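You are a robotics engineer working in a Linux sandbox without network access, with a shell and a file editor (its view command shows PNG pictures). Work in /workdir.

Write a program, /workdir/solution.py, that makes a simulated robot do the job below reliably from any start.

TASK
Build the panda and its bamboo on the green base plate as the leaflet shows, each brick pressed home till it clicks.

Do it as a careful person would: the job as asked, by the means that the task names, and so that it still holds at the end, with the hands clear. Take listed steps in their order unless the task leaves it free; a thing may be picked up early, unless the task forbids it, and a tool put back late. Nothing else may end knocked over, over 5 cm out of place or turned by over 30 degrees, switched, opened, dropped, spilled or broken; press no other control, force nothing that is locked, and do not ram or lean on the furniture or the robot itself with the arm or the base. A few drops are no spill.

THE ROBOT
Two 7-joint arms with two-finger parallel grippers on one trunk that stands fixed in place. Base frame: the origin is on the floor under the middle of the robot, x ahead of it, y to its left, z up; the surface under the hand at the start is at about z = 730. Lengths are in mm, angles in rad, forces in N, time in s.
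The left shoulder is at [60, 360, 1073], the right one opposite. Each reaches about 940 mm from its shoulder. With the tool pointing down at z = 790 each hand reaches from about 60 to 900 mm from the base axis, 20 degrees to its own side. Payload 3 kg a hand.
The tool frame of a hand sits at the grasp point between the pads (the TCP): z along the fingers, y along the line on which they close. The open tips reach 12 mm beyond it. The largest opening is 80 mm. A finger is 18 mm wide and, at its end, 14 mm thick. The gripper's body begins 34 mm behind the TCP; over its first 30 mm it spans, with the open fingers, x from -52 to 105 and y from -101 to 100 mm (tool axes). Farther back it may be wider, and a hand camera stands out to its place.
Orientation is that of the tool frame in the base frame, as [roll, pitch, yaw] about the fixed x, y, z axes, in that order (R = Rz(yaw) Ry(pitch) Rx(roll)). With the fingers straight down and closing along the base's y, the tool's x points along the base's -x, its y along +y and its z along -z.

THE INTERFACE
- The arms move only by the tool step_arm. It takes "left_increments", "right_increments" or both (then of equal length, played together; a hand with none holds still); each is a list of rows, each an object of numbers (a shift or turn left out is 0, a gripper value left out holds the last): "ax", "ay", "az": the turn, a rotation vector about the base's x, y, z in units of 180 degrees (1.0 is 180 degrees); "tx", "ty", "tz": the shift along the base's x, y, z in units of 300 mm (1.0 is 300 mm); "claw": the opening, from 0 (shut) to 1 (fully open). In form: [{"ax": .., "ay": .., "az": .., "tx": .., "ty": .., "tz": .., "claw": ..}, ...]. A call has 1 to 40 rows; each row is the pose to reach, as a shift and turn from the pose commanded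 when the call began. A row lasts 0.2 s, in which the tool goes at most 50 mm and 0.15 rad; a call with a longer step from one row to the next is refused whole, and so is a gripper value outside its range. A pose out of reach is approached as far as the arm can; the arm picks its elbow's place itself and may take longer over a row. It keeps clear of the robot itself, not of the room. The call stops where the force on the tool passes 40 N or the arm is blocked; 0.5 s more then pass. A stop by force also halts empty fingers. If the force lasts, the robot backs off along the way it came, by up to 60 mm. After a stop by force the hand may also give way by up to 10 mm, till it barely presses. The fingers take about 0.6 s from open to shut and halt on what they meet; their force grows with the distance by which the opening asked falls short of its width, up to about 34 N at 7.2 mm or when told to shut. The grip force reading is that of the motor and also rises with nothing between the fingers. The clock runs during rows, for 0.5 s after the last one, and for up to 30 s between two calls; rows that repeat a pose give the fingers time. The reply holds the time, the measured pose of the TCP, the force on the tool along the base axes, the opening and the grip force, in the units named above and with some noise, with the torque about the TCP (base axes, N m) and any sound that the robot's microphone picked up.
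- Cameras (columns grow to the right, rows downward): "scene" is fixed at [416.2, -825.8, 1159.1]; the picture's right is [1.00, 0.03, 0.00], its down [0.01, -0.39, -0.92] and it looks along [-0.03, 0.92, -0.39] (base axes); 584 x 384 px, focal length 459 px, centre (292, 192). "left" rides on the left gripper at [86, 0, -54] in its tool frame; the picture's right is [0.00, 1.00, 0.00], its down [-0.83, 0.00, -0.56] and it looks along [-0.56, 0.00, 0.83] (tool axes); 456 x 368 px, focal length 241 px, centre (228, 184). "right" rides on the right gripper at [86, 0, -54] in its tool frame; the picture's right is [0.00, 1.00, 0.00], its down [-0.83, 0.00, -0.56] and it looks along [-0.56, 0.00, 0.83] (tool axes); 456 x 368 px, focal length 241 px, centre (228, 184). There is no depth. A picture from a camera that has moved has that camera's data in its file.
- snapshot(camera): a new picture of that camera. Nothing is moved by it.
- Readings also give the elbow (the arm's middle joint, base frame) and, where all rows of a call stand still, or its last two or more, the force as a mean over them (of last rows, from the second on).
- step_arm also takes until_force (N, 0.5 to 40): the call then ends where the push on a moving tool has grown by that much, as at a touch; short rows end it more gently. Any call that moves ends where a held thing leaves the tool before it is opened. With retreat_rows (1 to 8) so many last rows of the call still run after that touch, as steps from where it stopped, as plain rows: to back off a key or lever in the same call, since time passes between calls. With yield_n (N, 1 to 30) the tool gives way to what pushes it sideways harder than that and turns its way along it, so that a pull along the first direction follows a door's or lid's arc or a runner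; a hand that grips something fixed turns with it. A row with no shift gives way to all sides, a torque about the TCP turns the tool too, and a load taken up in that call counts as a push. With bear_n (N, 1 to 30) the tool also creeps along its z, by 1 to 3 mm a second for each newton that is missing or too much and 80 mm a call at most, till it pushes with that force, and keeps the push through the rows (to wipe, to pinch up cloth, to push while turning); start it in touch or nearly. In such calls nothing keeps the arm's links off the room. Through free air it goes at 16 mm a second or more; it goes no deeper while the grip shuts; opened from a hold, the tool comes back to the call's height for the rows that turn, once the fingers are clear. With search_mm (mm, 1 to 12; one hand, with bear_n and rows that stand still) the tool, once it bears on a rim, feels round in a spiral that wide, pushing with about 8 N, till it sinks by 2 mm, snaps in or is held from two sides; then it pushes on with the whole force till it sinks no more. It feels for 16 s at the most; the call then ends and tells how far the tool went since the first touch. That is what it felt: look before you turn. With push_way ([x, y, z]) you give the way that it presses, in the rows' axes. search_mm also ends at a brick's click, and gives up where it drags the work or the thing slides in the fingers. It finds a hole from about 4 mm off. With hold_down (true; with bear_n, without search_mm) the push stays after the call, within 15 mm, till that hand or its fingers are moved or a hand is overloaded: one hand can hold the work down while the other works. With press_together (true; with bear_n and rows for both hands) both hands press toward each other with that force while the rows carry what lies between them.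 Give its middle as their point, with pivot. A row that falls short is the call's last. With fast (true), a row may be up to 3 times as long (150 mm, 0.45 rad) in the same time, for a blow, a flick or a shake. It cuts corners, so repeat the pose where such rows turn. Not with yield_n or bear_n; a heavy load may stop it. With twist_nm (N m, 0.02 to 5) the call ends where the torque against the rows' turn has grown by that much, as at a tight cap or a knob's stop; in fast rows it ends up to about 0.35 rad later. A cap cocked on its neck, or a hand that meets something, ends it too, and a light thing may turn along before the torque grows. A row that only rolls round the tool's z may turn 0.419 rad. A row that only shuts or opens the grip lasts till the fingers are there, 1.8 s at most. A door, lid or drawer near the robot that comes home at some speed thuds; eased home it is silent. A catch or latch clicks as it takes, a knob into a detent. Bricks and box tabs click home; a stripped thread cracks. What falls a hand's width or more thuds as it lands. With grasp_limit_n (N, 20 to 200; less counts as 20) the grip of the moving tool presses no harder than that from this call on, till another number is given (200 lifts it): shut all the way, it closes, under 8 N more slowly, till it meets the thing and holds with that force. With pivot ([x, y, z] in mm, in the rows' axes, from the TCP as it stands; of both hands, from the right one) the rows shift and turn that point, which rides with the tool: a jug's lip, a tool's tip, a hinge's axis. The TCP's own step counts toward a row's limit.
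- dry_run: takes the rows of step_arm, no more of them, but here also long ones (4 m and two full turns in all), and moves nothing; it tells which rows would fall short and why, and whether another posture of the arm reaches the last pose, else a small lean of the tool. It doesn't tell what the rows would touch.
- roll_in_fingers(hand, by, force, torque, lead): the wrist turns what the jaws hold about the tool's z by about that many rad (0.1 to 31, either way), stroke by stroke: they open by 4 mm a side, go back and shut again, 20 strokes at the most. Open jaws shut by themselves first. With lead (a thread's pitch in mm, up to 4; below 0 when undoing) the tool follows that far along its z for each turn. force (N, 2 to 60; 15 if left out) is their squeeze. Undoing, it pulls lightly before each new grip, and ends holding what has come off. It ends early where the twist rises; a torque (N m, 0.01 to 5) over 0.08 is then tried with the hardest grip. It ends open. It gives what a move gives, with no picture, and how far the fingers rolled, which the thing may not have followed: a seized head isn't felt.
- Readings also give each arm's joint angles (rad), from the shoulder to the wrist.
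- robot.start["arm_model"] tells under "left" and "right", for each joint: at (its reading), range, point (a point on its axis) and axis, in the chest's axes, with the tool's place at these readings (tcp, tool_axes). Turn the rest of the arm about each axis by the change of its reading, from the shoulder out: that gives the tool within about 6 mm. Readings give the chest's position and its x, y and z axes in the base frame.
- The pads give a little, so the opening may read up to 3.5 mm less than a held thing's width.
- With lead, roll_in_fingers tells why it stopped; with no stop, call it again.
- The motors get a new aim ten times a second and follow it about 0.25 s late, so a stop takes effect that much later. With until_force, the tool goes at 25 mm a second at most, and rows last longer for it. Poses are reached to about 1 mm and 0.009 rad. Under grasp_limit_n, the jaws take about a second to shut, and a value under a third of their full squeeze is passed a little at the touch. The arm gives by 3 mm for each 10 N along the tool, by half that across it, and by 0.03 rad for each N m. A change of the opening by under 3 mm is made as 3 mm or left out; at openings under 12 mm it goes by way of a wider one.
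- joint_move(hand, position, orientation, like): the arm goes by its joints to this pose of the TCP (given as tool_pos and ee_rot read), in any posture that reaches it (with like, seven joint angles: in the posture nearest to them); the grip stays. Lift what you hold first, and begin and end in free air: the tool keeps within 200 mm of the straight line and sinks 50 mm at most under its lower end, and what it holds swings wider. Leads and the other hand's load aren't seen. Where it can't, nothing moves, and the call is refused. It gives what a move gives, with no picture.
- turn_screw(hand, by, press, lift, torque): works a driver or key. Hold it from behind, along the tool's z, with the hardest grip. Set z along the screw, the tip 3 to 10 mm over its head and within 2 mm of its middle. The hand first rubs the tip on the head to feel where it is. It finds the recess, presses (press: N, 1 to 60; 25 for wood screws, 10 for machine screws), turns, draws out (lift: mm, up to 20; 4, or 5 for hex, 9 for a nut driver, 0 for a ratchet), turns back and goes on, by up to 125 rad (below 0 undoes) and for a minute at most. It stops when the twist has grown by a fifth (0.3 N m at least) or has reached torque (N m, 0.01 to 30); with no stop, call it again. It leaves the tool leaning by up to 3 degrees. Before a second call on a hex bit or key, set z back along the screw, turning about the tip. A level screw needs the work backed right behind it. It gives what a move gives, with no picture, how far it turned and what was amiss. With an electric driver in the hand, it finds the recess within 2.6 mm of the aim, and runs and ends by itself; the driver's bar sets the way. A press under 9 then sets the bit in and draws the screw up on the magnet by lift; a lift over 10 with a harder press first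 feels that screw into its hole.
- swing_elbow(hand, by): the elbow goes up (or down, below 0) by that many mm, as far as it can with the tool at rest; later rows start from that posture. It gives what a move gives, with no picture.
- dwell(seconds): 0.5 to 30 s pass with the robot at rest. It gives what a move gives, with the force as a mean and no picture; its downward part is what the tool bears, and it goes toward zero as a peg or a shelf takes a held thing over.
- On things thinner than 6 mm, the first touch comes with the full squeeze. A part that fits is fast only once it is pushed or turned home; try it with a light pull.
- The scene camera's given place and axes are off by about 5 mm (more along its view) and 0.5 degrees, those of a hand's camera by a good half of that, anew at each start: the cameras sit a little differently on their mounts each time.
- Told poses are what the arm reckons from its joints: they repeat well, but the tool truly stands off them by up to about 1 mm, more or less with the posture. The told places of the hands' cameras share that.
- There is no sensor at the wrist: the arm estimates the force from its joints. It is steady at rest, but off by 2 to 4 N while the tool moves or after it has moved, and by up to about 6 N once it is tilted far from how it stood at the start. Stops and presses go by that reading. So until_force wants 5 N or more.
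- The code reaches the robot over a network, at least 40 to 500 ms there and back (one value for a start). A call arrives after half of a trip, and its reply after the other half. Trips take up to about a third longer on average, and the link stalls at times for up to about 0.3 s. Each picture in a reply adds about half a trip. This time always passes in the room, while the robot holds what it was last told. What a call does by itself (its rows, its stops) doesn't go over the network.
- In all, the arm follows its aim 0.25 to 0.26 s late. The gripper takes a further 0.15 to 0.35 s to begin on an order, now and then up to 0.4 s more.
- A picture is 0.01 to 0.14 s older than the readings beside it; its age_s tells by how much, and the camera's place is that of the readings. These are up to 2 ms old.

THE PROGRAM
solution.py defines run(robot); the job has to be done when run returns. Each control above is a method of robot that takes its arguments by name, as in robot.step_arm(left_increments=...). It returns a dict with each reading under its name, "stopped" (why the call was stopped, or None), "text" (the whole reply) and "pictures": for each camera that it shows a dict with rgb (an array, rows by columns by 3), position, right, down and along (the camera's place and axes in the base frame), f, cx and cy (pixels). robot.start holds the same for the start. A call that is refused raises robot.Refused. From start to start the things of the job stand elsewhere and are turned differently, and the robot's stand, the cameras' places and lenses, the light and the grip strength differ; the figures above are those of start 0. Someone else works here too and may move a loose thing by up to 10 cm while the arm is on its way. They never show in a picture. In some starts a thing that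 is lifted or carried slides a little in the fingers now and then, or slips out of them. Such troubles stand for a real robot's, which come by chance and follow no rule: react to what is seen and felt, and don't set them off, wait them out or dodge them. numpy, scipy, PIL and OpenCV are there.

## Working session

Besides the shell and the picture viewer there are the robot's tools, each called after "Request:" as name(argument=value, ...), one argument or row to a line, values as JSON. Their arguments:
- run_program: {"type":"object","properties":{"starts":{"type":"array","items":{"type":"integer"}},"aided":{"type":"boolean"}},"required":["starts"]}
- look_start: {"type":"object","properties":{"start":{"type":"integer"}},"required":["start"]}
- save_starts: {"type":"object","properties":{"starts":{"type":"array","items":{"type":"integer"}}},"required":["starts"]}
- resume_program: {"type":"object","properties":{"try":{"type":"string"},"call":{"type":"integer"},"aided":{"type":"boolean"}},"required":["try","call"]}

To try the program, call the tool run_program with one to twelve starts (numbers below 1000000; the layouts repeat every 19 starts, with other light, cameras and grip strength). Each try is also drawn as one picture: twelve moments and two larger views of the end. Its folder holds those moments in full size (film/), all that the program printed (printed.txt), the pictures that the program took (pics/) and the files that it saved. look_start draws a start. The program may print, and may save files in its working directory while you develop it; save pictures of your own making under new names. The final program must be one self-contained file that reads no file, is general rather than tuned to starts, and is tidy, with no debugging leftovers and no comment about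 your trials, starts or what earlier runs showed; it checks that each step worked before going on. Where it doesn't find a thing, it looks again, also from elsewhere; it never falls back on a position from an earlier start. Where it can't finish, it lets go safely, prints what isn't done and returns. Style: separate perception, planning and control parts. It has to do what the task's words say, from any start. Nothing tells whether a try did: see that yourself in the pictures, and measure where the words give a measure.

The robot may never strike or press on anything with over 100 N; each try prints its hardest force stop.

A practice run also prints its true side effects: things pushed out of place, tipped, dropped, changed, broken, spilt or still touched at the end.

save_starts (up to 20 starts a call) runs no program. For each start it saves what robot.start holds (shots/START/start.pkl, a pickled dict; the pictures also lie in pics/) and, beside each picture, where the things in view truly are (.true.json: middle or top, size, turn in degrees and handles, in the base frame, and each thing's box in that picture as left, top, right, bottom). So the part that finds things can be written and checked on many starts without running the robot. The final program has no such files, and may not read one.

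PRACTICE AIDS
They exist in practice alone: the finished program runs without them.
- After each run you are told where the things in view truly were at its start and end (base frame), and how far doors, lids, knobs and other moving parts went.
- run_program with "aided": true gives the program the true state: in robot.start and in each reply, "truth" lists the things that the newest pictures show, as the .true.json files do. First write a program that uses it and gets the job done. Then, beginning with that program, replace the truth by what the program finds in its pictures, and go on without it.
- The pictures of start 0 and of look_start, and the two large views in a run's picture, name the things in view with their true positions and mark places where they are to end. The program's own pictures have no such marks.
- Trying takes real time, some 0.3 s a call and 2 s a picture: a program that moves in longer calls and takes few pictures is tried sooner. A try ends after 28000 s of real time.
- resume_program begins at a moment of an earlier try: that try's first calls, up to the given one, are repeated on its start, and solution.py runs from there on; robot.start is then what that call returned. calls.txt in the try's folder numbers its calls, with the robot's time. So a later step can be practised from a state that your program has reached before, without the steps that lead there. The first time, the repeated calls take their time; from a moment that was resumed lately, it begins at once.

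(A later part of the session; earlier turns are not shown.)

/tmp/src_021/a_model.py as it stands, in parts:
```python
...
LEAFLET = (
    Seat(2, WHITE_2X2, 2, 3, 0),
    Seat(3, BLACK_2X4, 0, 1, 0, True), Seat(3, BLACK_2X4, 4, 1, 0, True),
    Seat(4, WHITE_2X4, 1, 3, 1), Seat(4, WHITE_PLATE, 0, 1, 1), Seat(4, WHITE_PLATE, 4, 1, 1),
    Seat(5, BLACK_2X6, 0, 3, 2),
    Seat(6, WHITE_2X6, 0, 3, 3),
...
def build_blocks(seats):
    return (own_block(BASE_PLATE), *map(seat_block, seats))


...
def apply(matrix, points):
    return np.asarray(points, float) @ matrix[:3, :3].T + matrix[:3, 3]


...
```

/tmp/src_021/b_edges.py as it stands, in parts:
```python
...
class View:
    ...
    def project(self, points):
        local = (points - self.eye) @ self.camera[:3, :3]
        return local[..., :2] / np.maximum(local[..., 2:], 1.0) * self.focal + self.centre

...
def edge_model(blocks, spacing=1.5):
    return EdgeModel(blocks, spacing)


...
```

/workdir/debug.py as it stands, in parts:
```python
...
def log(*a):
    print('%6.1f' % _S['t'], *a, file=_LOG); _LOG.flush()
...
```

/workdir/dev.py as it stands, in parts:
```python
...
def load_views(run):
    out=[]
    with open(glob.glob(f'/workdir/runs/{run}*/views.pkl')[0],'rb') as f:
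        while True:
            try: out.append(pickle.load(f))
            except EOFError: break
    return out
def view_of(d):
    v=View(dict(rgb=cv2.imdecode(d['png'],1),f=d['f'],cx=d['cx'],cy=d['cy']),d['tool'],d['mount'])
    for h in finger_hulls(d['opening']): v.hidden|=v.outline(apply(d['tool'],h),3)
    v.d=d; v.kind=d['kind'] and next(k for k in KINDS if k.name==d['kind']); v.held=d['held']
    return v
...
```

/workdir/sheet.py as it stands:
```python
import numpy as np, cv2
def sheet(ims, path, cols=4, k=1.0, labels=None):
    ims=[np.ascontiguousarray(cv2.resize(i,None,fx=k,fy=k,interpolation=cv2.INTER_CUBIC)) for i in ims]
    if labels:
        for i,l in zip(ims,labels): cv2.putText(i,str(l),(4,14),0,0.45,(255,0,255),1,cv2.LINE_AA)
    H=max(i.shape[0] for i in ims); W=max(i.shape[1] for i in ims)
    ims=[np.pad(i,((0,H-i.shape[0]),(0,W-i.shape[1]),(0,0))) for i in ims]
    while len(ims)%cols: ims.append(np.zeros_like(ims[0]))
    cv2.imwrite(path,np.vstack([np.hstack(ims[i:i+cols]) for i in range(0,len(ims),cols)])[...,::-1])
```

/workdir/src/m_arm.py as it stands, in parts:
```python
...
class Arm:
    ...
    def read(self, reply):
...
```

```bash
cd /workdir; for d in runs/022*; do echo $d; grep "== seat\|SETBACK\|STOP\|stock\|mount" $d/log.txt | cut -c1-110 | sed 's/  */ /g'; done
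```

```text
runs/022_start1
 47.1 mount [0.64, 0.66, 0.67] [-0.9 2.9 -3.7 -1.2 -1.1 -4.2] [482.7 116.7 736.5] 98.37967761396477
 70.5 SETBACK the base plate isn't where it was seen
runs/022_start2
 48.3 mount [0.73, 0.74, 0.79] [-1.4 0.7 0.5 -1.2 2.5 -0.1] [525.7 31. 736.1] 87.07373912706416
 69.4 mount [0.77, 0.79, 0.82] [-0.4 -0.9 2.5 -2.2 -2.2 9.9] [525. 31.2 736.2] 86.61059528574152
 69.4 stock 19 of 19 W2x2(543 -281 736 q2.2) W2x2(599 330 736 q2.2) W2x2p(547 197 736 q2.2) W2x4(660 370 736 
 69.4 == seat 0 white 2x2 brick cpu 23 12:36:28 call 45
 107.7 == seat 1 black 2x4 brick cpu 24 12:37:14 call 59
 140.9 == seat 2 black 2x4 brick cpu 25 12:38:38 call 86
 160.3 == seat 3 white 2x4 brick cpu 26 12:39:19 call 99
 180.2 == seat 4 white 2x2 plate cpu 27 12:40:04 call 112
 213.8 == seat 5 white 2x2 plate cpu 28 12:41:07 call 134
 260.2 == seat 6 black 2x6 brick cpu 30 12:42:29 call 166
 279.7 == seat 7 white 2x6 brick cpu 31 12:43:03 call 181
 315.6 == seat 8 white 2x2 brick cpu 33 12:44:10 call 205
 336.3 == seat 9 black 1x2 brick cpu 34 12:44:43 call 219
 364.6 == seat 10 black 1x2 brick cpu 35 12:45:30 call 241
 394.5 == seat 11 white 1x2 brick cpu 36 12:46:22 call 260
 412.4 == seat 12 white 1x2 brick cpu 37 12:46:51 call 273
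 439.6 == seat 13 white 2x6 brick cpu 38 12:47:38 call 290
 506.5 SETBACK the base plate isn't to be found
 515.4 STOP stopped in row 10 (right hand): the force on the tool passed its limit at 44 N (the readings ar
 515.4 SETBACK the right hand was stopped on its way
 518.7 STOP stopped in row 4 (right hand): the force on the tool passed its limit at 40 N (the readings are
 518.7 SETBACK the right hand was stopped on its way
 521.9 STOP stopped in row 4 (right hand): the force on the tool passed its limit at 40 N (the readings are
 521.9 SETBACK the right hand was stopped on its way
runs/022_start3
 43.8 mount [0.6, 0.62, 0.62] [ 3.6 0.5 2.7 -7.5 3.6 -9.3] [484.9 -48.3 735.9] 157.0188020800499
 64.7 mount [0.71, 0.77, 0.72] [-1.5 1.4 2.2 -2.1 -0.3 0.7] [483.9 -48.3 736.1] 156.50621686162364
 64.7 stock 19 of 19 G2x2(564 -293 736 q2.3) W2x2p(692 162 736 q2.2) G2x2(660 -65 736 q2.2) W2x4(681 397 736 
 64.7 == seat 0 white 2x2 brick cpu 24 12:36:28 call 45
 99.8 == seat 1 black 2x4 brick cpu 25 12:37:15 call 61
 118.1 == seat 2 black 2x4 brick cpu 26 12:37:52 call 74
 138.7 == seat 3 white 2x4 brick cpu 27 12:38:35 call 88
 164.2 == seat 4 white 2x2 plate cpu 28 12:39:18 call 102
 196.9 == seat 5 white 2x2 plate cpu 30 12:40:25 call 127
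 224.1 == seat 6 black 2x6 brick cpu 31 12:41:12 call 144
 241.8 == seat 7 white 2x6 brick cpu 32 12:41:43 call 158
 276.9 == seat 8 white 2x2 brick cpu 33 12:42:47 call 182
 299.9 == seat 9 black 1x2 brick cpu 35 12:43:34 call 199
 318.0 == seat 10 black 1x2 brick cpu 36 12:44:12 call 214
 342.7 == seat 11 white 1x2 brick cpu 37 12:44:55 call 234
 362.0 == seat 12 white 1x2 brick cpu 38 12:45:29 call 251
 383.8 == seat 13 white 2x6 brick cpu 39 12:46:05 call 268
 405.8 == seat 14 black 2x2 brick cpu 40 12:46:43 call 283
 423.7 == seat 15 black 2x2 brick cpu 41 12:47:16 call 297
 462.3 == seat 16 green 2x2 brick cpu 45 12:48:31 call 327
 480.9 == seat 17 orange 2x2 brick cpu 46 12:49:04 call 340
 501.1 == seat 18 green 2x2 brick cpu 47 12:49:44 call 353
runs/022_start4
 54.0 mount [0.67, 0.68, 0.66] [ 0.4 -1. 0.5 -4.1 -0.6 -1.1] [554.5 -75.9 735.7] 103.08915847166838
 78.2 mount [0.73, 0.77, 0.72] [-0.9 -2.9 -0.4 2.8 0.6 -6.2] [553.9 -76.5 736.3] 103.09381449497484
 78.2 stock 19 of 19 W2x2(583 -389 736 q2.2) G2x2(487 -376 736 q2.2) B2x4(705 43 736 q2.1) W2x2(578 446 730 q
 78.2 == seat 0 white 2x2 brick cpu 25 12:36:41 call 45
 118.2 == seat 1 black 2x4 brick cpu 26 12:37:32 call 58
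 142.6 == seat 2 black 2x4 brick cpu 27 12:38:16 call 74
 180.1 == seat 3 white 2x4 brick cpu 28 12:39:59 call 98
 229.0 == seat 4 white 2x2 plate cpu 31 12:41:25 call 125
 283.7 == seat 5 white 2x2 plate cpu 33 12:43:25 call 160
 296.0 STOP stopped in row 8 (left hand): the held thing left the tool; the commanded pose is now the measu
 296.0 SETBACK the brick slipped out of the fingers
 306.3 stock 14 of 14 W2x2p(541 147 736 q2.3) G2x2(435 -116 736 q2.2) B1x2(609 129 736 q2.0) B2x6(712 -153 736
 340.0 == seat 6 black 2x6 brick cpu 36 12:44:55 call 192
 368.3 == seat 7 white 2x6 brick cpu 37 12:45:39 call 207
 397.4 == seat 8 white 2x2 brick cpu 38 12:46:34 call 226
 447.0 == seat 9 black 1x2 brick cpu 41 12:48:04 call 256
 474.2 == seat 10 black 1x2 brick cpu 42 12:48:50 call 273
 486.7 STOP stopped in row 6 (left hand): the held thing left the tool; the commanded pose is now the measu
 486.7 SETBACK the brick slipped out of the fingers
 497.7 stock 9 of 9 W1x2(401 291 736 q2.3) B2x2(626 337 736 q2.2) O2x2(506 388 736 q1.9) B1x2(438 353 736 q1.8
 512.1 stock 8 of 9 W1x2(400 291 736 q2.1) B2x2(627 336 736 q2.0) B1x2(438 354 736 q1.5) G2x2(435 -116 736 q2.
 527.4 stock 8 of 9 W1x2(401 291 736 q2.1) B2x2(628 336 736 q1.9) B1x2(438 354 736 q1.5) G2x2(435 -116 736 q2.
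 542.9 stock 8 of 9 W1x2(401 291 736 q2.2) B2x2(628 336 736 q2.0) B1x2(438 354 736 q1.5) G2x2(435 -116 736 q2.
 558.0 stock 8 of 9 W1x2(400 290 736 q2.1) B2x2(627 336 736 q1.9) B1x2(438 354 736 q1.5) G2x2(435 -116 736 q2.
 573.1 stock 8 of 9 W1x2(401 291 736 q2.1) B2x2(628 336 736 q1.9) B1x2(438 354 736 q1.5) G2x2(435 -116 736 q2.
 588.0 stock 8 of 9 W1x2(400 291 736 q2.2) B2x2(627 335 736 q2.0) B1x2(438 354 736 q1.5) G2x2(435 -116 736 q2.
 603.0 stock 8 of 9 W1x2(400 291 736 q2.1) B2x2(627 336 736 q1.9) B1x2(438 354 736 q1.5) G2x2(435 -116 736 q2.
 618.1 stock 8 of 9 W1x2(400 291 736 q2.1) B2x2(627 336 736 q2.0) B1x2(438 354 736 q1.5) G2x2(435 -116 736 q2.
 618.1 SETBACK no black 1x2 brick could be made out
 628.6 stock 8 of 9 W1x2(401 292 736 q2.2) B2x2(629 337 736 q1.9) B1x2(438 354 736 q1.4) G2x2(435 -116 736 q2.
 643.5 stock 8 of 9 W1x2(401 291 736 q2.1) B2x2(629 336 736 q2.0) B1x2(438 354 736 q1.5) G2x2(435 -116 736 q2.
```

```bash
cd /workdir; ./lg 022_start3 8 15 130; grep -h "HEARD" runs/022_start3/log.txt | wc -l;  grep -h "TRUE" runs/022*/log.txt | wc -l
```

```text
 276.9 == seat 8 white 2x2 cpu 33 12:42:47 call 182
 280.4 move left white 2x2 direct [410 346.1 755.5] w 32.0 lean 0
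 282.6 #40 identify white 2x2 -> 0.74 [411.4 344.5 736.2] [1.4 -1.6 0.2 -0.2 -0.3 15.7]
 285.6 feel 7 free
 290.3 #41 held 0.45 [0 -0.5 -0.4 1.9 -0 -3 ]
 290.3 #41 build 0.60 [1.9 -0.4 -0.2 -2.2 -0.8 17.3]
 292.1 feel 7 free rel [0.2 1 9.4] [11.3 1.6 -2.2]
 292.8 lower_onto [-1.4 0.1 -0.9] rel [-0.2 -0 7.9] [-1.7 -3.5 6.8]
 293.6 lower_onto [-1 0.4 -0.5] rel [-0 -0.1 6.7] [-1.7 -3.5 -2.2]
 296.5 feel 19.2 free rel [-1.1 0.5 -0.5] [6.3 -10.5 -3.3]
 297.4 press [1.7 1.2 -0.1] rel [-1 1.2 -0.4] [11.3 -12.5 -7.4]
 297.4 #42 TRUE-held 0.64 [1.3 0.3 -0.7 -8.7 9.8 -3.8] vs pick [1.3 -0.2 -1.1]
 299.9 == seat 9 black 1x2 cpu 35 12:43:34 call 199
 299.9 move left black 1x2 direct [453 66.5 755.6] w 32.0 lean 0
 302.0 #43 identify black 1x2 -> 0.70 [450.4 65.4 736 ] [1.9 -1.1 -0.1 0.1 -0.2 17.3]
 304.8 feel 7 free
 309.0 #44 held 0.49 [-0 -0.1 -0.7 -0.7 0 -0.1]
 309.0 #44 build 0.59 [-1.5 -1.2 -0.1 -4.9 0.2 5 ]
 311.2 feel 7 free rel [0.9 0.8 8.9] [12.2 -2.9 -1.2]
 311.9 lower_onto [0.5 -1.1 -1.2] rel [0.3 1 7.6] [0.2 -5.9 -1.2]
 312.6 lower_onto [0.2 -1.9 -1.4] rel [0.5 -0.2 7.2] [1.2 -7.9 -1.2]
 315.9 feel 16.0 touch rel [0.4 0.1 -0.4] [5.2 -13.9 -5.3]
 315.9 #45 TRUE-held 0.61 [1.1 0.1 -0.5 -11.5 3.7 -12.6] vs pick [1.1 -0.1 -1.2]
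 318.0 == seat 10 black 1x2 cpu 36 12:44:12 call 214
 318.0 move left black 1x2 direct [532.4 316.7 755.6] w 32.0 lean 0
 321.1 #46 identify black 1x2 -> 0.67 [535.9 315.1 736 ] [-0.9 -0.8 -0.1 -0 -0.3 54.3]
 323.9 feel 7 free
 328.3 #47 held 0.45 [-0 -0.1 -0.6 1.1 0 -0.9]
 328.3 #47 build 0.62 [-2.3 0.6 0.4 -2.7 1 20.5]
 330.4 feel 7 free rel [-0.2 -0.5 8.9] [-3.8 7.5 5.1]
 331.1 lower_onto [-0.1 0 -0.7] rel [-0.1 -0.3 7.9] [0.2 -4.7 5.2]
 333.7 feel 16.0 touch rel [-0.7 -0.3 3 ] [0.2 -4.7 5.2]
 333.7 #48 held 0.40 [-0 -0.1 0.1 0.8 0 -0.7]
 334.6 #49 held 0.45 [-0 0 -0.2 0.9 0 -0.6]
 334.6 #49 build 0.62 [-0.2 0.2 0 -2.8 0.9 0.3]
 336.9 feel 7 free rel [-1.6 -0.5 8.4] [0.2 -6.4 6.3]
 337.7 lower_onto [-1.5 -0.4 -1.6] rel [-1.6 -0.4 8.5] [0.2 -6.4 -1.7]
 340.5 feel 16.0 touch rel [-1.5 -0.2 1.9] [1.2 -8.4 -5.7]
 340.5 #50 TRUE-held 0.42 [2.6 -0.1 -0.3 -6.3 3.5 -17.3] vs pick [2.6 -0.2 -0.9]
 342.7 == seat 11 white 1x2 cpu 37 12:44:55 call 234
 342.7 move left white 1x2 direct [643.7 57.4 755.7] w 32.0 lean 0
 344.8 #51 identify white 1x2 -> 0.75 [638.3 56.3 736.1] [-1.2 -2.6 -0.1 -0 -0.1 51.5]
 347.6 feel 7 free
 351.5 #52 held 0.61 [-1.4 -0.2 -0.9 -1.8 -0 1.3]
 351.5 #52 build 0.57 [-2.6 0.9 -0 -2.6 -0.6 15.6]
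 353.8 feel 7 free rel [0.4 -0.1 9.4] [0.1 8.4 -5.9]
 354.5 lower_onto [0.6 -1.4 -1.4] rel [0.4 0.2 8.8] [2.1 -8.8 10.2]
 355.3 lower_onto [-0.9 -1.4 -0.4] rel [0.2 0.1 6.7] [-0.9 3.4 1.1]
 356.0 lower_onto [-0.4 -1.9 -0.2] rel [0.2 0.2 5.7] [4.1 -8.8 0.1]
 358.8 feel 16.0 free rel [0.2 0.5 -0.8] [5.1 -13.8 -0.9]
 359.9 HEARD pop
 359.9 press [-0.1 -1.9 -0.9] rel [0.6 0.2 -0.4] [2.1 -8.8 1.2]
 359.9 #53 TRUE-held 0.60 [1.5 0.3 -0.6 -7.8 0.2 -0 ] vs pick [0.1 0.1 -1.6]
 362.0 == seat 12 white 1x2 cpu 38 12:45:29 call 251
 362.0 move left white 1x2 direct [575.1 314 755.7] w 32.0 lean 0
 365.3 #54 identify white 1x2 -> 0.74 [577.9 310.5 736 ] [-1.1 -1.2 -0.2 -0 0 -24.8]
 368.2 feel 7 free
 373.1 #55 held 0.55 [-0 -0.2 -0.3 0.6 0 -0.9]
 373.1 #55 build 0.60 [-1.5 0.6 0.1 -1.8 -0.1 7.3]
 375.2 feel 7 free rel [-0.7 -0.4 10.4] [-2.9 6 -6.9]
 376.0 lower_onto [-0.4 -1.7 1.1] rel [-0.7 -0.8 7.6] [-2.9 -6.2 10.1]
 376.7 lower_onto [-0.6 -1.5 0 ] rel [-0.6 0.9 7.7] [-2.9 -5.2 0.1]
 377.5 lower_onto [-0.8 -1.3 0.5] rel [-0.3 -0.6 5.6] [-2.9 -5.2 0.1]
 380.2 feel 16.0 free rel [-0.7 -0.4 -0.5] [6.1 -4.2 0.1]
 381.3 press [-0.2 -1 -1.1] rel [-0.6 -0.5 0 ] [4.1 -4.2 0.1]
 381.3 #56 TRUE-held 0.59 [1.1 -0 -0.5 -1.4 4.3 0.7] vs pick [1.1 -0.2 -0.9]
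 383.8 == seat 13 white 2x6 cpu 39 12:46:05 call 268
 387.4 move right white 2x6 direct [687.8 -377.7 755.8] w 32.0 lean 0
 390.2 #57 identify white 2x6 -> 0.78 [690.4 -383.1 736.1] [0.6 -1.4 -0.2 -0.4 -0.6 7.5]
 393.2 feel 7 free
 397.0 #58 held 0.70 [0.1 0.3 -0.2 1.5 -0.5 0.9]
 397.0 #58 build 0.66 [-0.7 0.8 0.2 -0.4 2.2 -13.5]
 398.9 feel 7 free rel [0.4 -0.4 8.5] [-1 2.1 6.8]
 399.6 lower_onto [0.4 0.7 -0.1] rel [0.5 -0.2 8.5] [-1 2.1 -3.2]
 403.1 feel 27.0 touch rel [-0.4 -0.4 2.5] [4 7.1 -0.2]
 403.1 #59 TRUE-held 0.68 [0.6 -0.5 2.4 7.7 5.8 -1.9] vs pick [0.7 -0.1 2.1]
 405.8 == seat 14 black 2x2 cpu 40 12:46:43 call 283
 405.8 move right black 2x2 direct [721.1 27.9 755.4] w 32.0 lean 0
 408.5 #60 identify black 2x2 -> 0.73 [720.3 27.5 735.8] [-0.9 -0.4 -0.1 0.1 -0.2 -3 ]
 411.5 feel 7 free
 415.7 #61 held 0.59 [-0 0.4 -1 0.6 0.1 0 ]
 415.7 #61 build 0.53 [0.2 0.6 0.3 -0.1 2.1 -6.5]
 417.5 feel 7 free rel [0.2 -0.1 9 ] [-5.8 -4.2 -7.8]
 418.3 lower_onto [0.5 0.9 0.3] rel [0.1 -0.3 7.9] [-5.8 -4.2 1.2]
 421.2 feel 19.2 touch rel [-0.4 -0.1 2.5] [-3.8 -4.2 1.2]
 421.2 #62 TRUE-held 0.56 [0.7 -0.4 2.5 -3.9 -1.7 -2.1] vs pick [0.6 -0.1 1.5]
 423.7 == seat 15 black 2x2 cpu 41 12:47:16 call 297
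 427.2 move left black 2x2 RELOCATE [521.3 439 753.5] w 32.0 lean 4
 429.5 #63 identify black 2x2 -> 0.52 [523.7 437.2 731.4] [2.8 -0.5 -2.6 -38.4 -41.7 17.3]
 432.8 feel 7 free
 435.2 #64 held 0.71 [4.4 -0.1 -4 -0.5 0.1 1 ]
 438.4 #65 held 0.73 [-0 -0 0 -1 0.1 0.4]
 441.7 feel 5 touch
 443.9 move left black 2x2 direct [460.2 67.7 755.6] w 32.0 lean 0
 445.8 #66 identify black 2x2 -> 0.77 [459.8 67.7 735.9] [-0.5 0.1 -0.2 0.2 -0.2 -3.1]
 448.7 feel 7 free
 453.2 #67 held 0.46 [-0 -0 -0.2 -0.8 -0 -0 ]
 453.2 #67 build 0.55 [-0.1 -0.1 -0 -1.1 -0.3 14 ]
 455.1 feel 7 free rel [0.5 -0.5 8.9] [2.3 -2.8 -1.8]
 455.8 lower_onto [0.1 -0.3 -0.1] rel [-0.1 1.1 7.9] [2.3 -2.8 -1.8]
 456.6 lower_onto [-0.2 -1 0.1] rel [0.6 -0.5 6.9] [2.3 -2.8 -1.8]
 457.3 lower_onto [-0.3 0.1 1.3] rel [-0.2 -0.1 5.9] [2.3 -2.8 -1.8]
 459.8 feel 19.2 touch rel [-0.1 0.5 2.3] [5.3 -2.8 -1.8]
 459.8 #68 TRUE-held 0.59 [1 0.1 1.8 -0.9 4.9 -5.2] vs pick [1 0.1 1.6]
20
32
```

View /workdir/runs/022_start3/film.png

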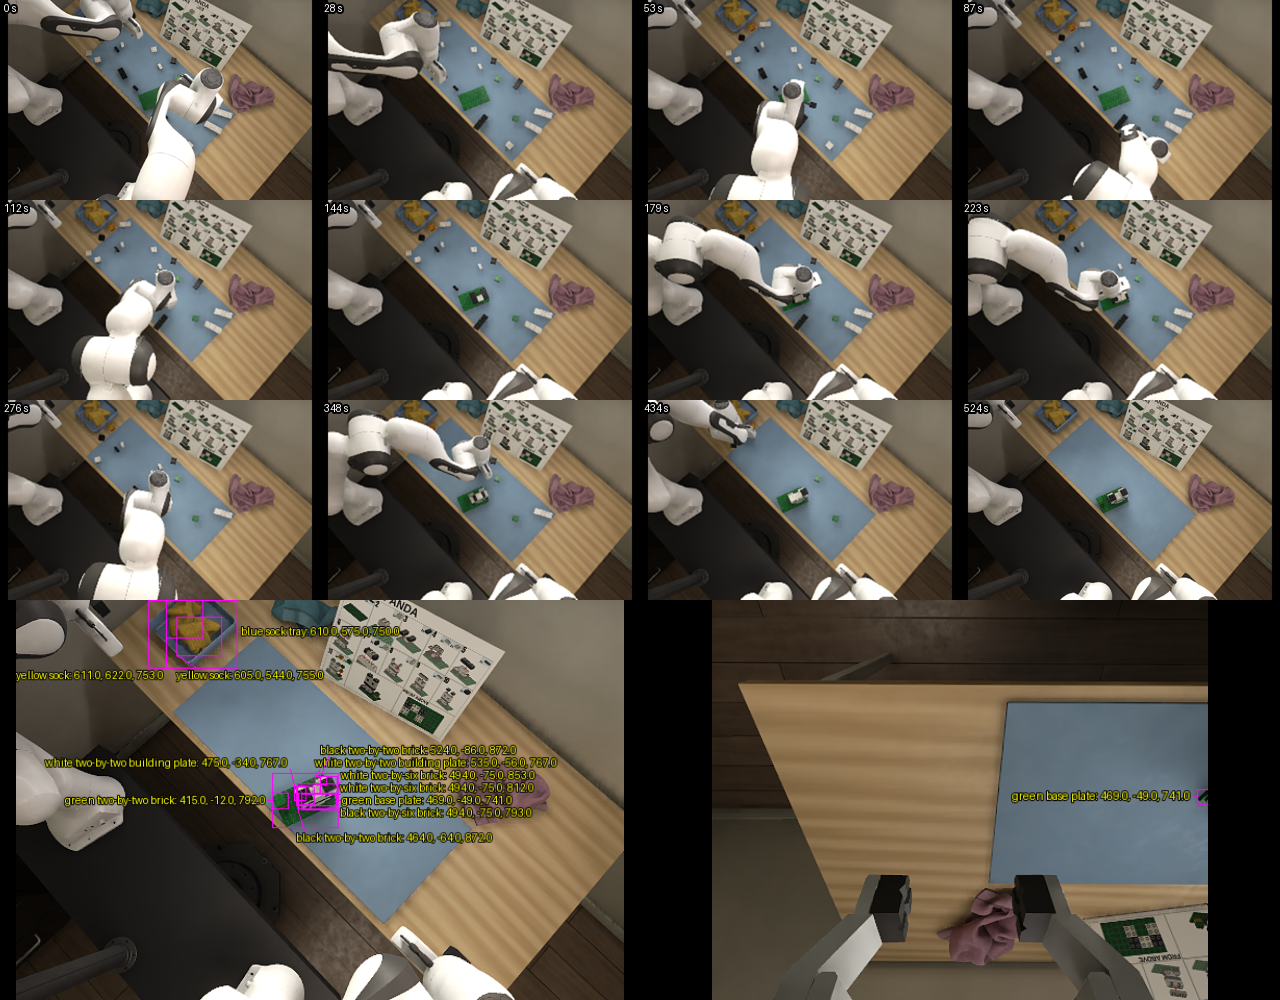

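```bash
cd /workdir; rm -f v/*.png; awk '/== seat 10/{on=1} /== seat 12/{exit} on' runs/022_start3/log.txt | grep -v lower_onto | sed 's/  */ /g' | cut -c1-150; grep -h "HEARD" runs/0[12]*/log.txt | awk '{print $3,$4,$5}' | sort | uniq -c
cat > t.py <<'E'
exec(open('dev.py').read())
V=load_views('022_start3')
ims=[]
for n in (49,50,52,53,55,58,61,67,69,70):
    v=view_of(V[n]); m=edge_model(build_blocks(LEAFLET[:V[n]['seats']]))
    T=V[n]['plate']; c=v.project(apply(T,(-32,16,90))).astype(int)
    x0=int(np.clip(c[0]-120,0,216)); y0=int(np.clip(c[1]-70,0,218))
    ims.append(cv2.resize(v.rgb[y0:y0+150,x0:x0+240],None,fx=2,fy=2,interpolation=cv2.INTER_CUBIC))
    cv2.putText(ims[-1],str(n),(5,20),0,0.7,(255,0,0),2)
ims+= [ims[0]*0]*2
cv2.imwrite('v/a.png',np.vstack([np.hstack(ims[i:i+3]) for i in (0,3,6)])[...,::-1])
E
python3 t.py
```

```text
 318.0 == seat 10 black 1x2 brick cpu 36 12:44:12 call 214
 318.0 move left black 1x2 brick direct [532.4 316.7 755.6] w 32.0 lean 0
 321.1 #46 identify black 1x2 brick -> 0.67 [535.9 315.1 736. ] [-0.9 -0.8 -0.1 -0. -0.3 54.3]
 323.9 feel 7 free left [-0.6 -0.1 -0.1] F [-0.7 -1.2 0. ] w 42.9
 325.1 fingers 0 31.3
 328.3 #47 held 0.45 [-0. -0.1 -0.6 1.1 0. -0.9]
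 328.3 #47 build 0.62 [-2.3 0.6 0.4 -2.7 1. 20.5]
 330.4 feel 7 free left [-0.1 0.3 -0. ] F [-0.4 -0.4 0.1] w 31.3 rel [-0.2 -0.5 8.9] [-3.8 7.5 5.1]
 333.7 feel 16.0 touch left [ 1.5 -1. 12.1] F [ 1.6 -0.6 -0.5] w 31.1 rel [-0.7 -0.3 3. ] [ 0.2 -4.7 5.2]
 333.7 #48 held 0.40 [-0. -0.1 0.1 0.8 0. -0.7]
 334.6 #49 held 0.45 [-0. 0. -0.2 0.9 0. -0.6]
 334.6 #49 build 0.62 [-0.2 0.2 0. -2.8 0.9 0.3]
 336.9 feel 7 free left [ 0.2 0.5 -0.6] F [-2. -0.4 -1.6] w 31.1 rel [-1.6 -0.5 8.4] [ 0.2 -6.4 6.3]
 340.5 HEARD click
 340.5 feel 16.0 touch left [ 1.2 -0.8 10.7] F [-1.2 -2.5 -3.5] w 31.1 rel [-1.5 -0.2 1.9] [ 1.2 -8.4 -5.7]
 340.5 #50 TRUE-held 0.42 [ 2.6 -0.1 -0.3 -6.3 3.5 -17.3] vs pick [ 2.6 -0.2 -0.9]
 341.9 fingers 40.1 40.2
 342.7 == seat 11 white 1x2 brick cpu 37 12:44:55 call 234
 342.7 move left white 1x2 brick direct [643.7 57.4 755.7] w 32.0 lean 0
 344.8 #51 identify white 1x2 brick -> 0.75 [638.3 56.3 736.1] [-1.2 -2.6 -0.1 -0. -0.1 51.5]
 347.6 feel 7 free left [0.5 0.3 0.8] F [-0.2 0. -0.4] w 43.2
 349.3 fingers 0 30.8
 351.5 #52 held 0.61 [-1.4 -0.2 -0.9 -1.8 -0. 1.3]
 351.5 #52 build 0.57 [-2.6 0.9 -0. -2.6 -0.6 15.6]
 353.8 feel 7 free left [ 0.1 -0.2 0.4] F [ 1.6 -1.4 -1.3] w 30.8 rel [ 0.4 -0.1 9.4] [ 0.1 8.4 -5.9]
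 358.8 HEARD click
 358.8 feel 16.0 free left [ 1.4 -1.5 9.2] F [ 0.1 -1. 14.3] w 31.1 rel [ 0.2 0.5 -0.8] [ 5.1 -13.8 -0.9]
 359.9 HEARD pop
 359.9 press [-0.1 -1.9 -0.9] rel [ 0.6 0.2 -0.4] [ 2.1 -8.8 1.2]
 359.9 #53 TRUE-held 0.60 [ 1.5 0.3 -0.6 -7.8 0.2 -0. ] vs pick [ 0.1 0.1 -1.6]
 361.3 fingers 40.1 40.0
     60 click  
      1 pop  
```

View /workdir/v/a.png

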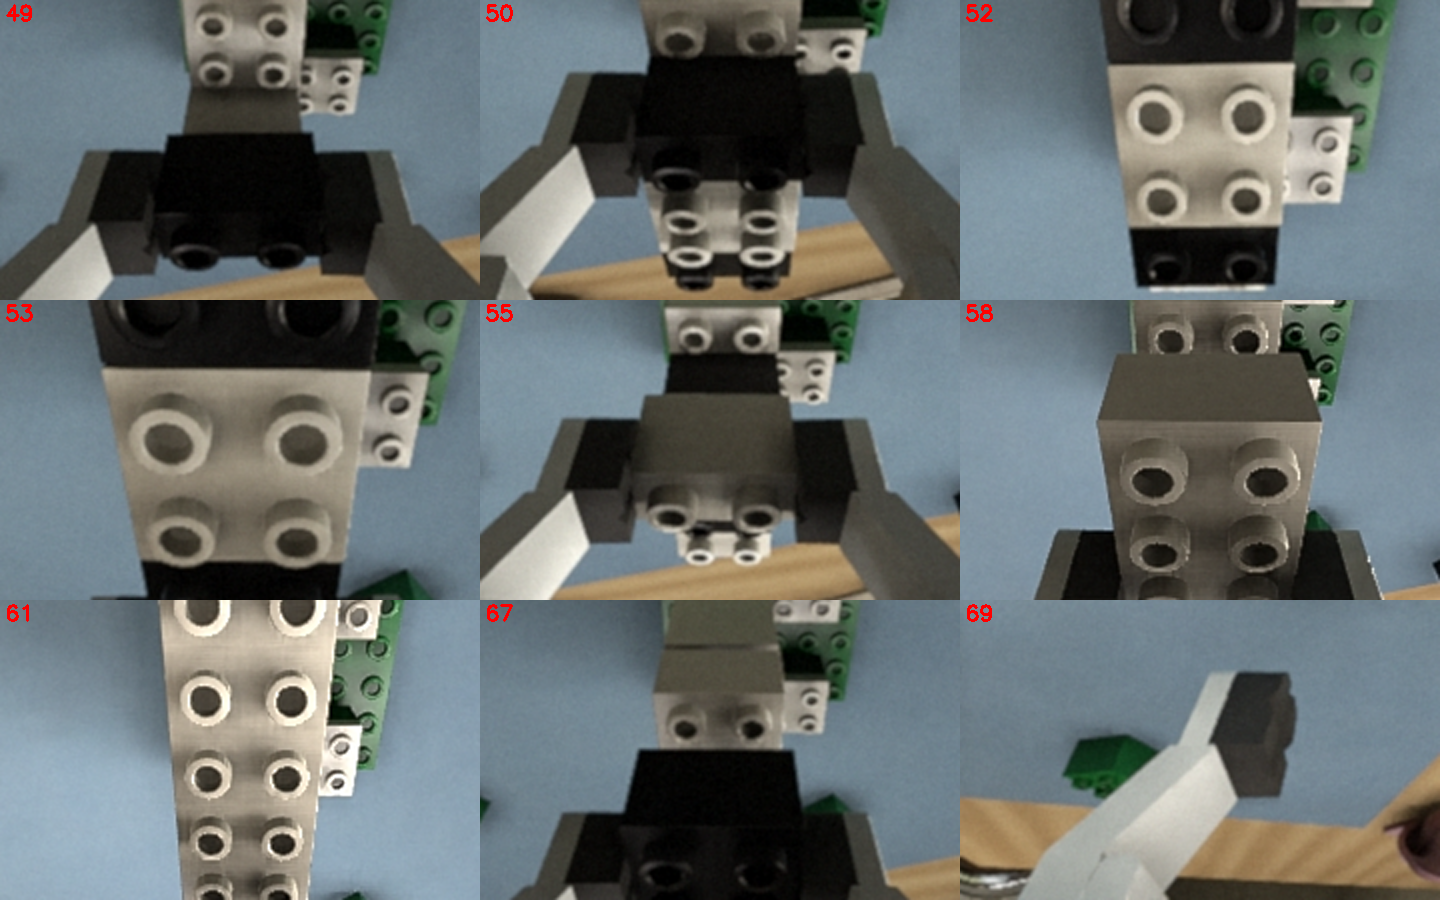

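```bash
cd /workdir; ./lg 022_start2 12 15 120 | head -70
```

```text
 412.4 == seat 12 white 1x2 cpu 37 12:46:51 call 273
 412.4 move left white 1x2 direct [478.7 374.3 755.8] w 32.0 lean 0
 415.8 #61 identify white 1x2 -> 0.84 [478.1 370 736.2] [1 -0.1 -0.1 -0.2 0 16.4]
 418.9 feel 7 free
 424.0 #62 held 0.62 [-0 0.3 -1 2.9 0 -1.5]
 424.0 #62 build 0.73 [0.3 0.8 0.1 0.6 2.6 -0.2]
 426.4 feel 7 free rel [0.6 0.1 9.1] [4.2 -3.5 5.4]
 427.3 lower_onto [0.3 -0.8 -0.1] rel [-0.2 -0.5 8.1] [4.2 -3.5 5.4]
 430.4 feel 16.0 touch rel [-0 -0.2 0.3] [5.2 7.7 5.5]
 430.4 #63 held 0.62 [-0 0 0 2.1 0 -1.4]
 438.7 feel 30.0 touch
 439.6 == seat 13 white 2x6 cpu 38 12:47:38 call 290
 443.6 move right white 2x6 direct [675.5 -386.7 755.7] w 32.0 lean 0
 446.5 #64 identify white 2x6 -> 0.81 [676.4 -385.9 736.3] [0.9 0.8 0.1 -0.2 -0.4 -4.6]
 449.8 feel 7 free
 455.5 #65 held 0.72 [-0 0.3 -0.8 2.5 0 0.7]
 455.5 #65 build 0.67 [-0.1 -1.7 0.3 -1.5 0.8 -6.3]
 457.9 feel 7 free rel [-0.4 -0.3 8.6] [2.3 1.1 -5.9]
 458.8 lower_onto [-1 -0.4 -0.5] rel [-0.3 -0.4 8.5] [2.3 1.1 2.1]
 462.4 feel 27.0 touch rel [0.3 0.1 3.3] [0.3 1.1 2.1]
 464.0 feel 35 free rel [0.1 -0.2 3.2] [12.3 -20.1 7.1]
 464.9 feel 35 free rel [0 -0.1 2.8] [-5.7 10.1 8.1]
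 465.8 feel 35 free rel [-0 -0.1 2.4] [-10.7 -16.1 7.1]
 466.7 feel 35 free rel [0.1 -0.2 2.3] [7.3 8.1 7.1]
 467.9 press_held [-0.7 0.5 0.9] rel [-0.6 -1.3 2.9] [1.3 -0.9 13.1]
 467.9 #66 held 0.73 [-0 0 0 -0.8 0.4 3 ]
 469.2 #67 held 0.73 [-0 -0 0 -0.4 0.1 0.3]
 469.2 #67 build None None
 471.9 #68 build None None
 471.9 #68 build None None
 471.9 #68 build None None
 471.9 #68 build None None
 471.9 #68 build None None
 471.9 #68 build None None
 471.9 #68 SEARCH None
 477.9 #69 build None None
 477.9 #69 build None None
 477.9 #69 build None None
 477.9 #69 build None None
 477.9 #69 build None None
 477.9 #69 build None None
 477.9 #69 SEARCH None
 485.2 #70 build None None
 485.2 #70 build None None
 485.2 #70 build None None
 485.2 #70 build None None
 485.2 #70 build None None
 485.2 #70 build None None
 485.2 #70 SEARCH None
 491.2 #71 build None None
 491.2 #71 build None None
 491.2 #71 build None None
 491.2 #71 build None None
 491.2 #71 build None None
 491.2 #71 build None None
 491.2 #71 SEARCH None
 500.3 #72 build None None
 500.3 #72 build None None
 500.3 #72 build None None
 500.3 #72 build None None
 500.3 #72 build None None
 500.3 #72 build None None
 500.3 #72 SEARCH None
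 506.5 #73 build None None
 506.5 #73 build None None
 506.5 #73 build None None
 506.5 #73 build None None
 506.5 #73 build None None
 506.5 #73 build None None
 506.5 #73 SEARCH None
```

View /workdir/runs/022_start2/film.png

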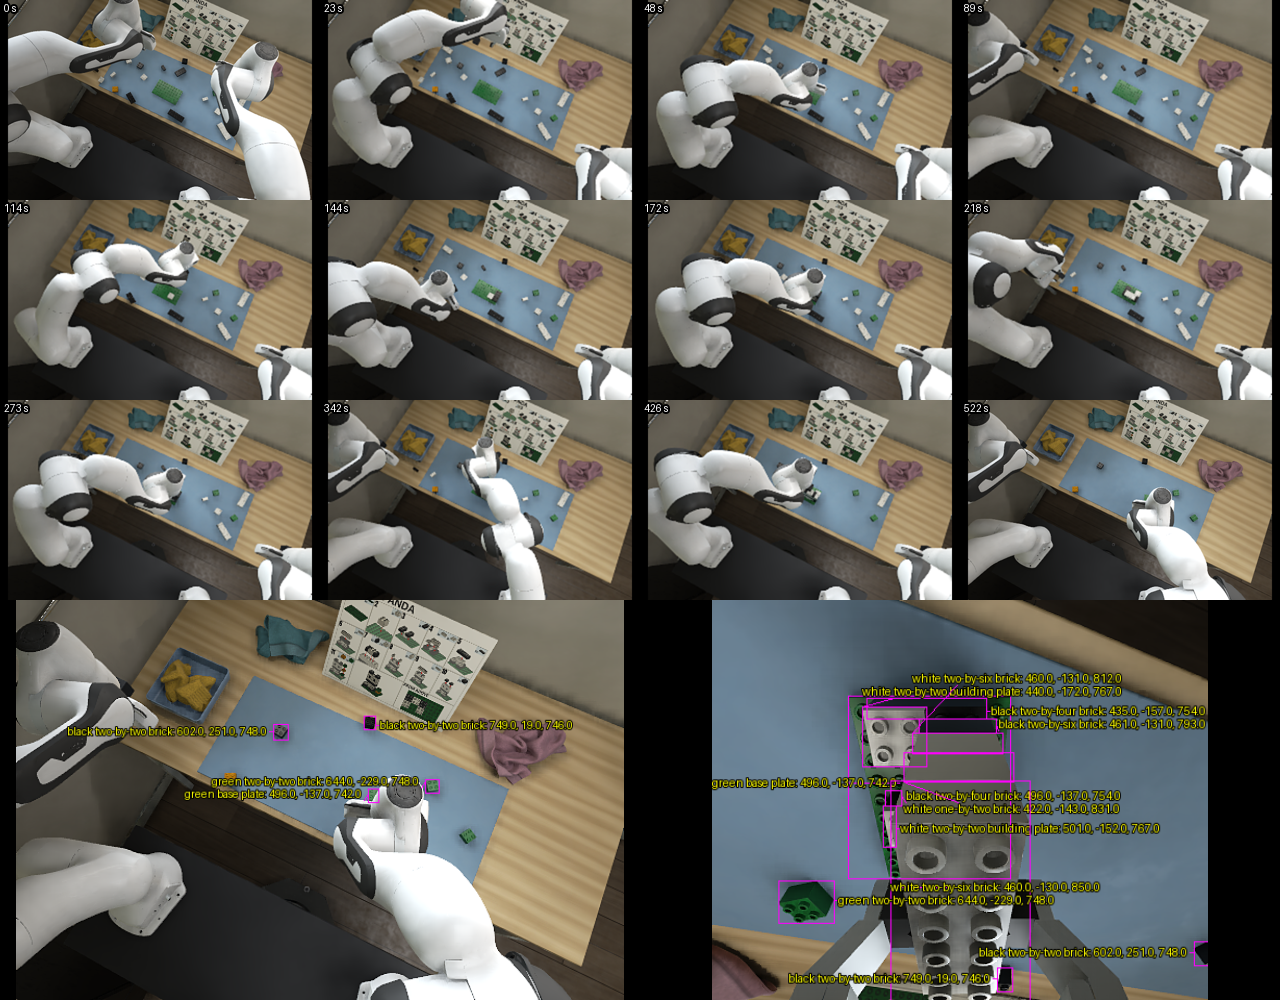

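```bash
cd /workdir; cat > st <<'E'
#!/usr/bin/env python3
# st RUN: one line for each seat
import sys,glob,re
for d in sorted(glob.glob(f'/workdir/runs/{sys.argv[1]}*')):
    print(d.split('/')[-1]); out=None; t0=0
    for l in open(d+'/log.txt'):
        l=re.sub(r'\s+',' ',l).replace('[ ','[').replace('. ',' ').replace('.]',']').replace(' ]',']')
        w=l.split()
        if '== seat' in l:
            if out: print(out,'%ds'%(float(w[0])-t0))
            t0=float(w[0]); out=f'{w[3]:>2} {w[4][0].upper()}{w[5]}{"p"*(w[6]=="plate")}'
        elif out is None: continue
        elif w[1]=='move': out+=' '+w[2][0].upper()+('' if 'direct' in l else '-reloc')
        elif w[1]=='feel':
            m=re.search(r'rel \[(\S+) (\S+) (\S+)\]',l)
            if w[2]=='35': out+=' r'+m[3] if m else ' r?'
            elif w[2]=='30.0': out+=' tip'
            elif m and w[2] not in('7','5'): out+=' p(%s %s %s)'%m.groups()
            elif m and w[3]=='touch' and w[2]=='7': out+=' met'+m[3]
            elif w[2]=='5': out+=' down'
        elif w[1]=='HEARD': out+=' '+' '.join(w[2:]).upper()
        elif 'TRUE-held' in l:
            m=re.search(r'held (\S+) \[(\S+) (\S+) (\S+)',l); out+=' T%s(%s %s %s)'%m.groups()
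        elif len(w)>2 and w[2]=='held':
            m=re.search(r'held (\S+) \[(\S+) (\S+) (\S+) (\S+) (\S+)',l)
            if abs(float(m[2]))>.5 or abs(float(m[4]))>1.3 or abs(float(m[6]))>9: out+=' slid(%s %s %s)'%(m[2],m[4],m[6])
        elif 'SETBACK' in l: out+=' !'+' '.join(w[2:])[4:28]
        elif 'SEARCH' in l: out+=' SEARCH'
    print(out)
E
chmod +x st; ./st 022
```

```text
022_start1
None
022_start2
 0 W2x2 L CLICK p(-0.1 0.1 0) T0.74(0.2 -0.1 0.1) 38s
 1 B2x4 L slid(-1 -0.1 0) p(0.1 -0.3 3.6) r3.8 r3.6 r3.6 r3.8 CLICK p(-1.2 0.3 0) T0.69(0.9 -0.1 0) 33s
 2 B2x4 L CLICK p(-0.6 -0.2 -0.3) T0.70(0.6 -0.1 -0.4) 19s
 3 W2x4 L CLICK p(0.5 0.1 -0.1) T0.70(0.3 -0 -0) 19s
 4 W2x2p L slid(-0 -1.4 -0) p(0.3 0.8 4.7) p(-0.6 0.1 0.3) CLICK tip 33s
 5 W2x2p L-reloc down L slid(-0 -2.1 0.1) p(0.4 -0.1 0.8) CLICK tip 46s
 6 B2x6 L CLICK p(-0.1 -0.9 0) T0.69(0.1 -0.2 -0) 19s
 7 W2x6 R p(-0.2 -0.3 4.5) r3.3 r2.2 r1.8 r0.9 CLICK tip 35s
 8 W2x2 R CLICK p(0.5 -0.2 0.2) T0.71(0.2 -0.1 0.1) 20s
 9 B1x2 R p(-0.1 1 3.3) CLICK p(-1.9 -0.6 0.3) T0.74(1.4 0.1 -0.7) 28s
10 B1x2 L slid(-1.9 0.8 0) p(-0.2 0.2 2.9) CLICK p(-1.6 0.4 -0.5) T0.75(1.7 -0 -1.1) 29s
11 W1x2 L CLICK p(0.1 0 1.3) T0.67(-0.5 -0 0.8) 17s
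12 W1x2 L p(-0 -0.2 0.3) CLICK tip 27s
13 W2x6 R p(0.3 0.1 3.3) r3.2 r2.8 r2.4 r2.3 SEARCH SEARCH SEARCH SEARCH SEARCH SEARCH !base plate isn't to be f CLICK !right hand was stopped o !right hand was stopped o slid(0.1 -2.5 -0.4) !right hand was stopped o
022_start3
 0 W2x2 R CLICK p(-0.6 0.3 0) T0.71(0.4 -0 0) 35s
 1 B2x4 R CLICK p(0.6 0.6 -0.9) T0.67(0.8 0 -1) 18s
 2 B2x4 R CLICK p(0.6 0 1) T0.63(-0.1 0.2 0.3) 20s
 3 W2x4 L CLICK p(0.4 -0 0) T0.53(0.2 -0 0.1) 25s
 4 W2x2p L slid(0 -1.8 0) p(-0.2 0.1 5) p(-1.2 -0 1.2) CLICK tip 32s
 5 W2x2p L slid(0 -1.8 -0) p(-0 -0.2 -0.3) CLICK tip 27s
 6 B2x6 L CLICK p(-0.5 0.4 0) T0.68(-0.4 0 -0.5) 17s
 7 W2x6 R p(0.1 0 2.7) r2.5 r1.3 slid(-0.1 -0.2 14.4) CLICK tip 35s
 8 W2x2 L CLICK p(-1.1 0.5 -0.5) T0.64(1.3 0.3 -0.7) 23s
 9 B1x2 L CLICK p(0.4 0.1 -0.4) T0.61(1.1 0.1 -0.5) 18s
10 B1x2 L p(-0.7 -0.3 3) CLICK p(-1.5 -0.2 1.9) T0.42(2.6 -0.1 -0.3) 24s
11 W1x2 L slid(-1.4 -0.9 -0) CLICK p(0.2 0.5 -0.8) POP T0.60(1.5 0.3 -0.6) 19s
12 W1x2 L CLICK p(-0.7 -0.4 -0.5) T0.59(1.1 -0 -0.5) 21s
13 W2x6 R CLICK p(-0.4 -0.4 2.5) T0.68(0.6 -0.5 2.4) 22s
14 B2x2 R CLICK p(-0.4 -0.1 2.5) T0.56(0.7 -0.4 2.5) 17s
15 B2x2 L-reloc slid(4.4 -4 0.1) down L CLICK p(-0.1 0.5 2.3) T0.59(1 0.1 1.8) 38s
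16 G2x2 L CLICK p(0.4 -0.2 -0.4) T0.54(0.3 -0.3 -0.2) 18s
17 O2x2 L CLICK p(-0 0.3 0.3) T0.59(0.2 -0 -0.3) 20s
18 G2x2 L CLICK p(0.4 -0.2 0.6) T0.70(-0.4 -0.4 0.5)
022_start4
 0 W2x2 R CLICK p(0.3 0 0.1) T0.75(0.4 0 -0.2) 40s
 1 B2x4 R CLICK p(-1 -0.1 3.4) 24s
 2 B2x4 R p(-0.3 0.5 3.2) r3 r3 r3.1 r2.8 CLICK p(-0.7 0.2 0) T0.61(1.3 0.2 -0.4) 37s
 3 W2x4 L-reloc slid(-0.3 -0.6 -28.6) slid(-0.1 2.6 0) down L slid(-0.8 -0.3 0.2) CLICK p(-0.1 -0 0.5) T0.64(0.2 -0 0.4) 48s
 4 W2x2p L slid(0 -2.1 0) p(0.4 0.7 5.3) p(-1.7 1.2 4.8) p(1.8 0.6 2.1) CLICK tip 54s
 5 W2x2p L !brick slipped out of the L slid(-0 -1.5 -0) p(-0 -0.4 0.7) CLICK tip 56s
 6 B2x6 R CLICK p(0.3 0 -0.9) T0.68(0.6 -0.1 -0.6) 28s
 7 W2x6 R p(0.4 -0.5 3.3) r3.2 r1.8 r1.5 r0.6 CLICK T0.66(-0.3 0.4 0.4) 29s
 8 W2x2 L p(-0.3 0.2 4.4) p(-1.2 0.8 5.3) CLICK p(0.7 -0 0.3) T0.64(-0.6 -0 0.5) 49s
 9 B1x2 L slid(-1.2 1 0) CLICK p(0.7 0.3 -1.2) T0.64(1.7 -0.1 -0.8) 27s
10 B1x2 L !brick slipped out of the L L L L L L L L !lack 1x2 brick could be  L L
```

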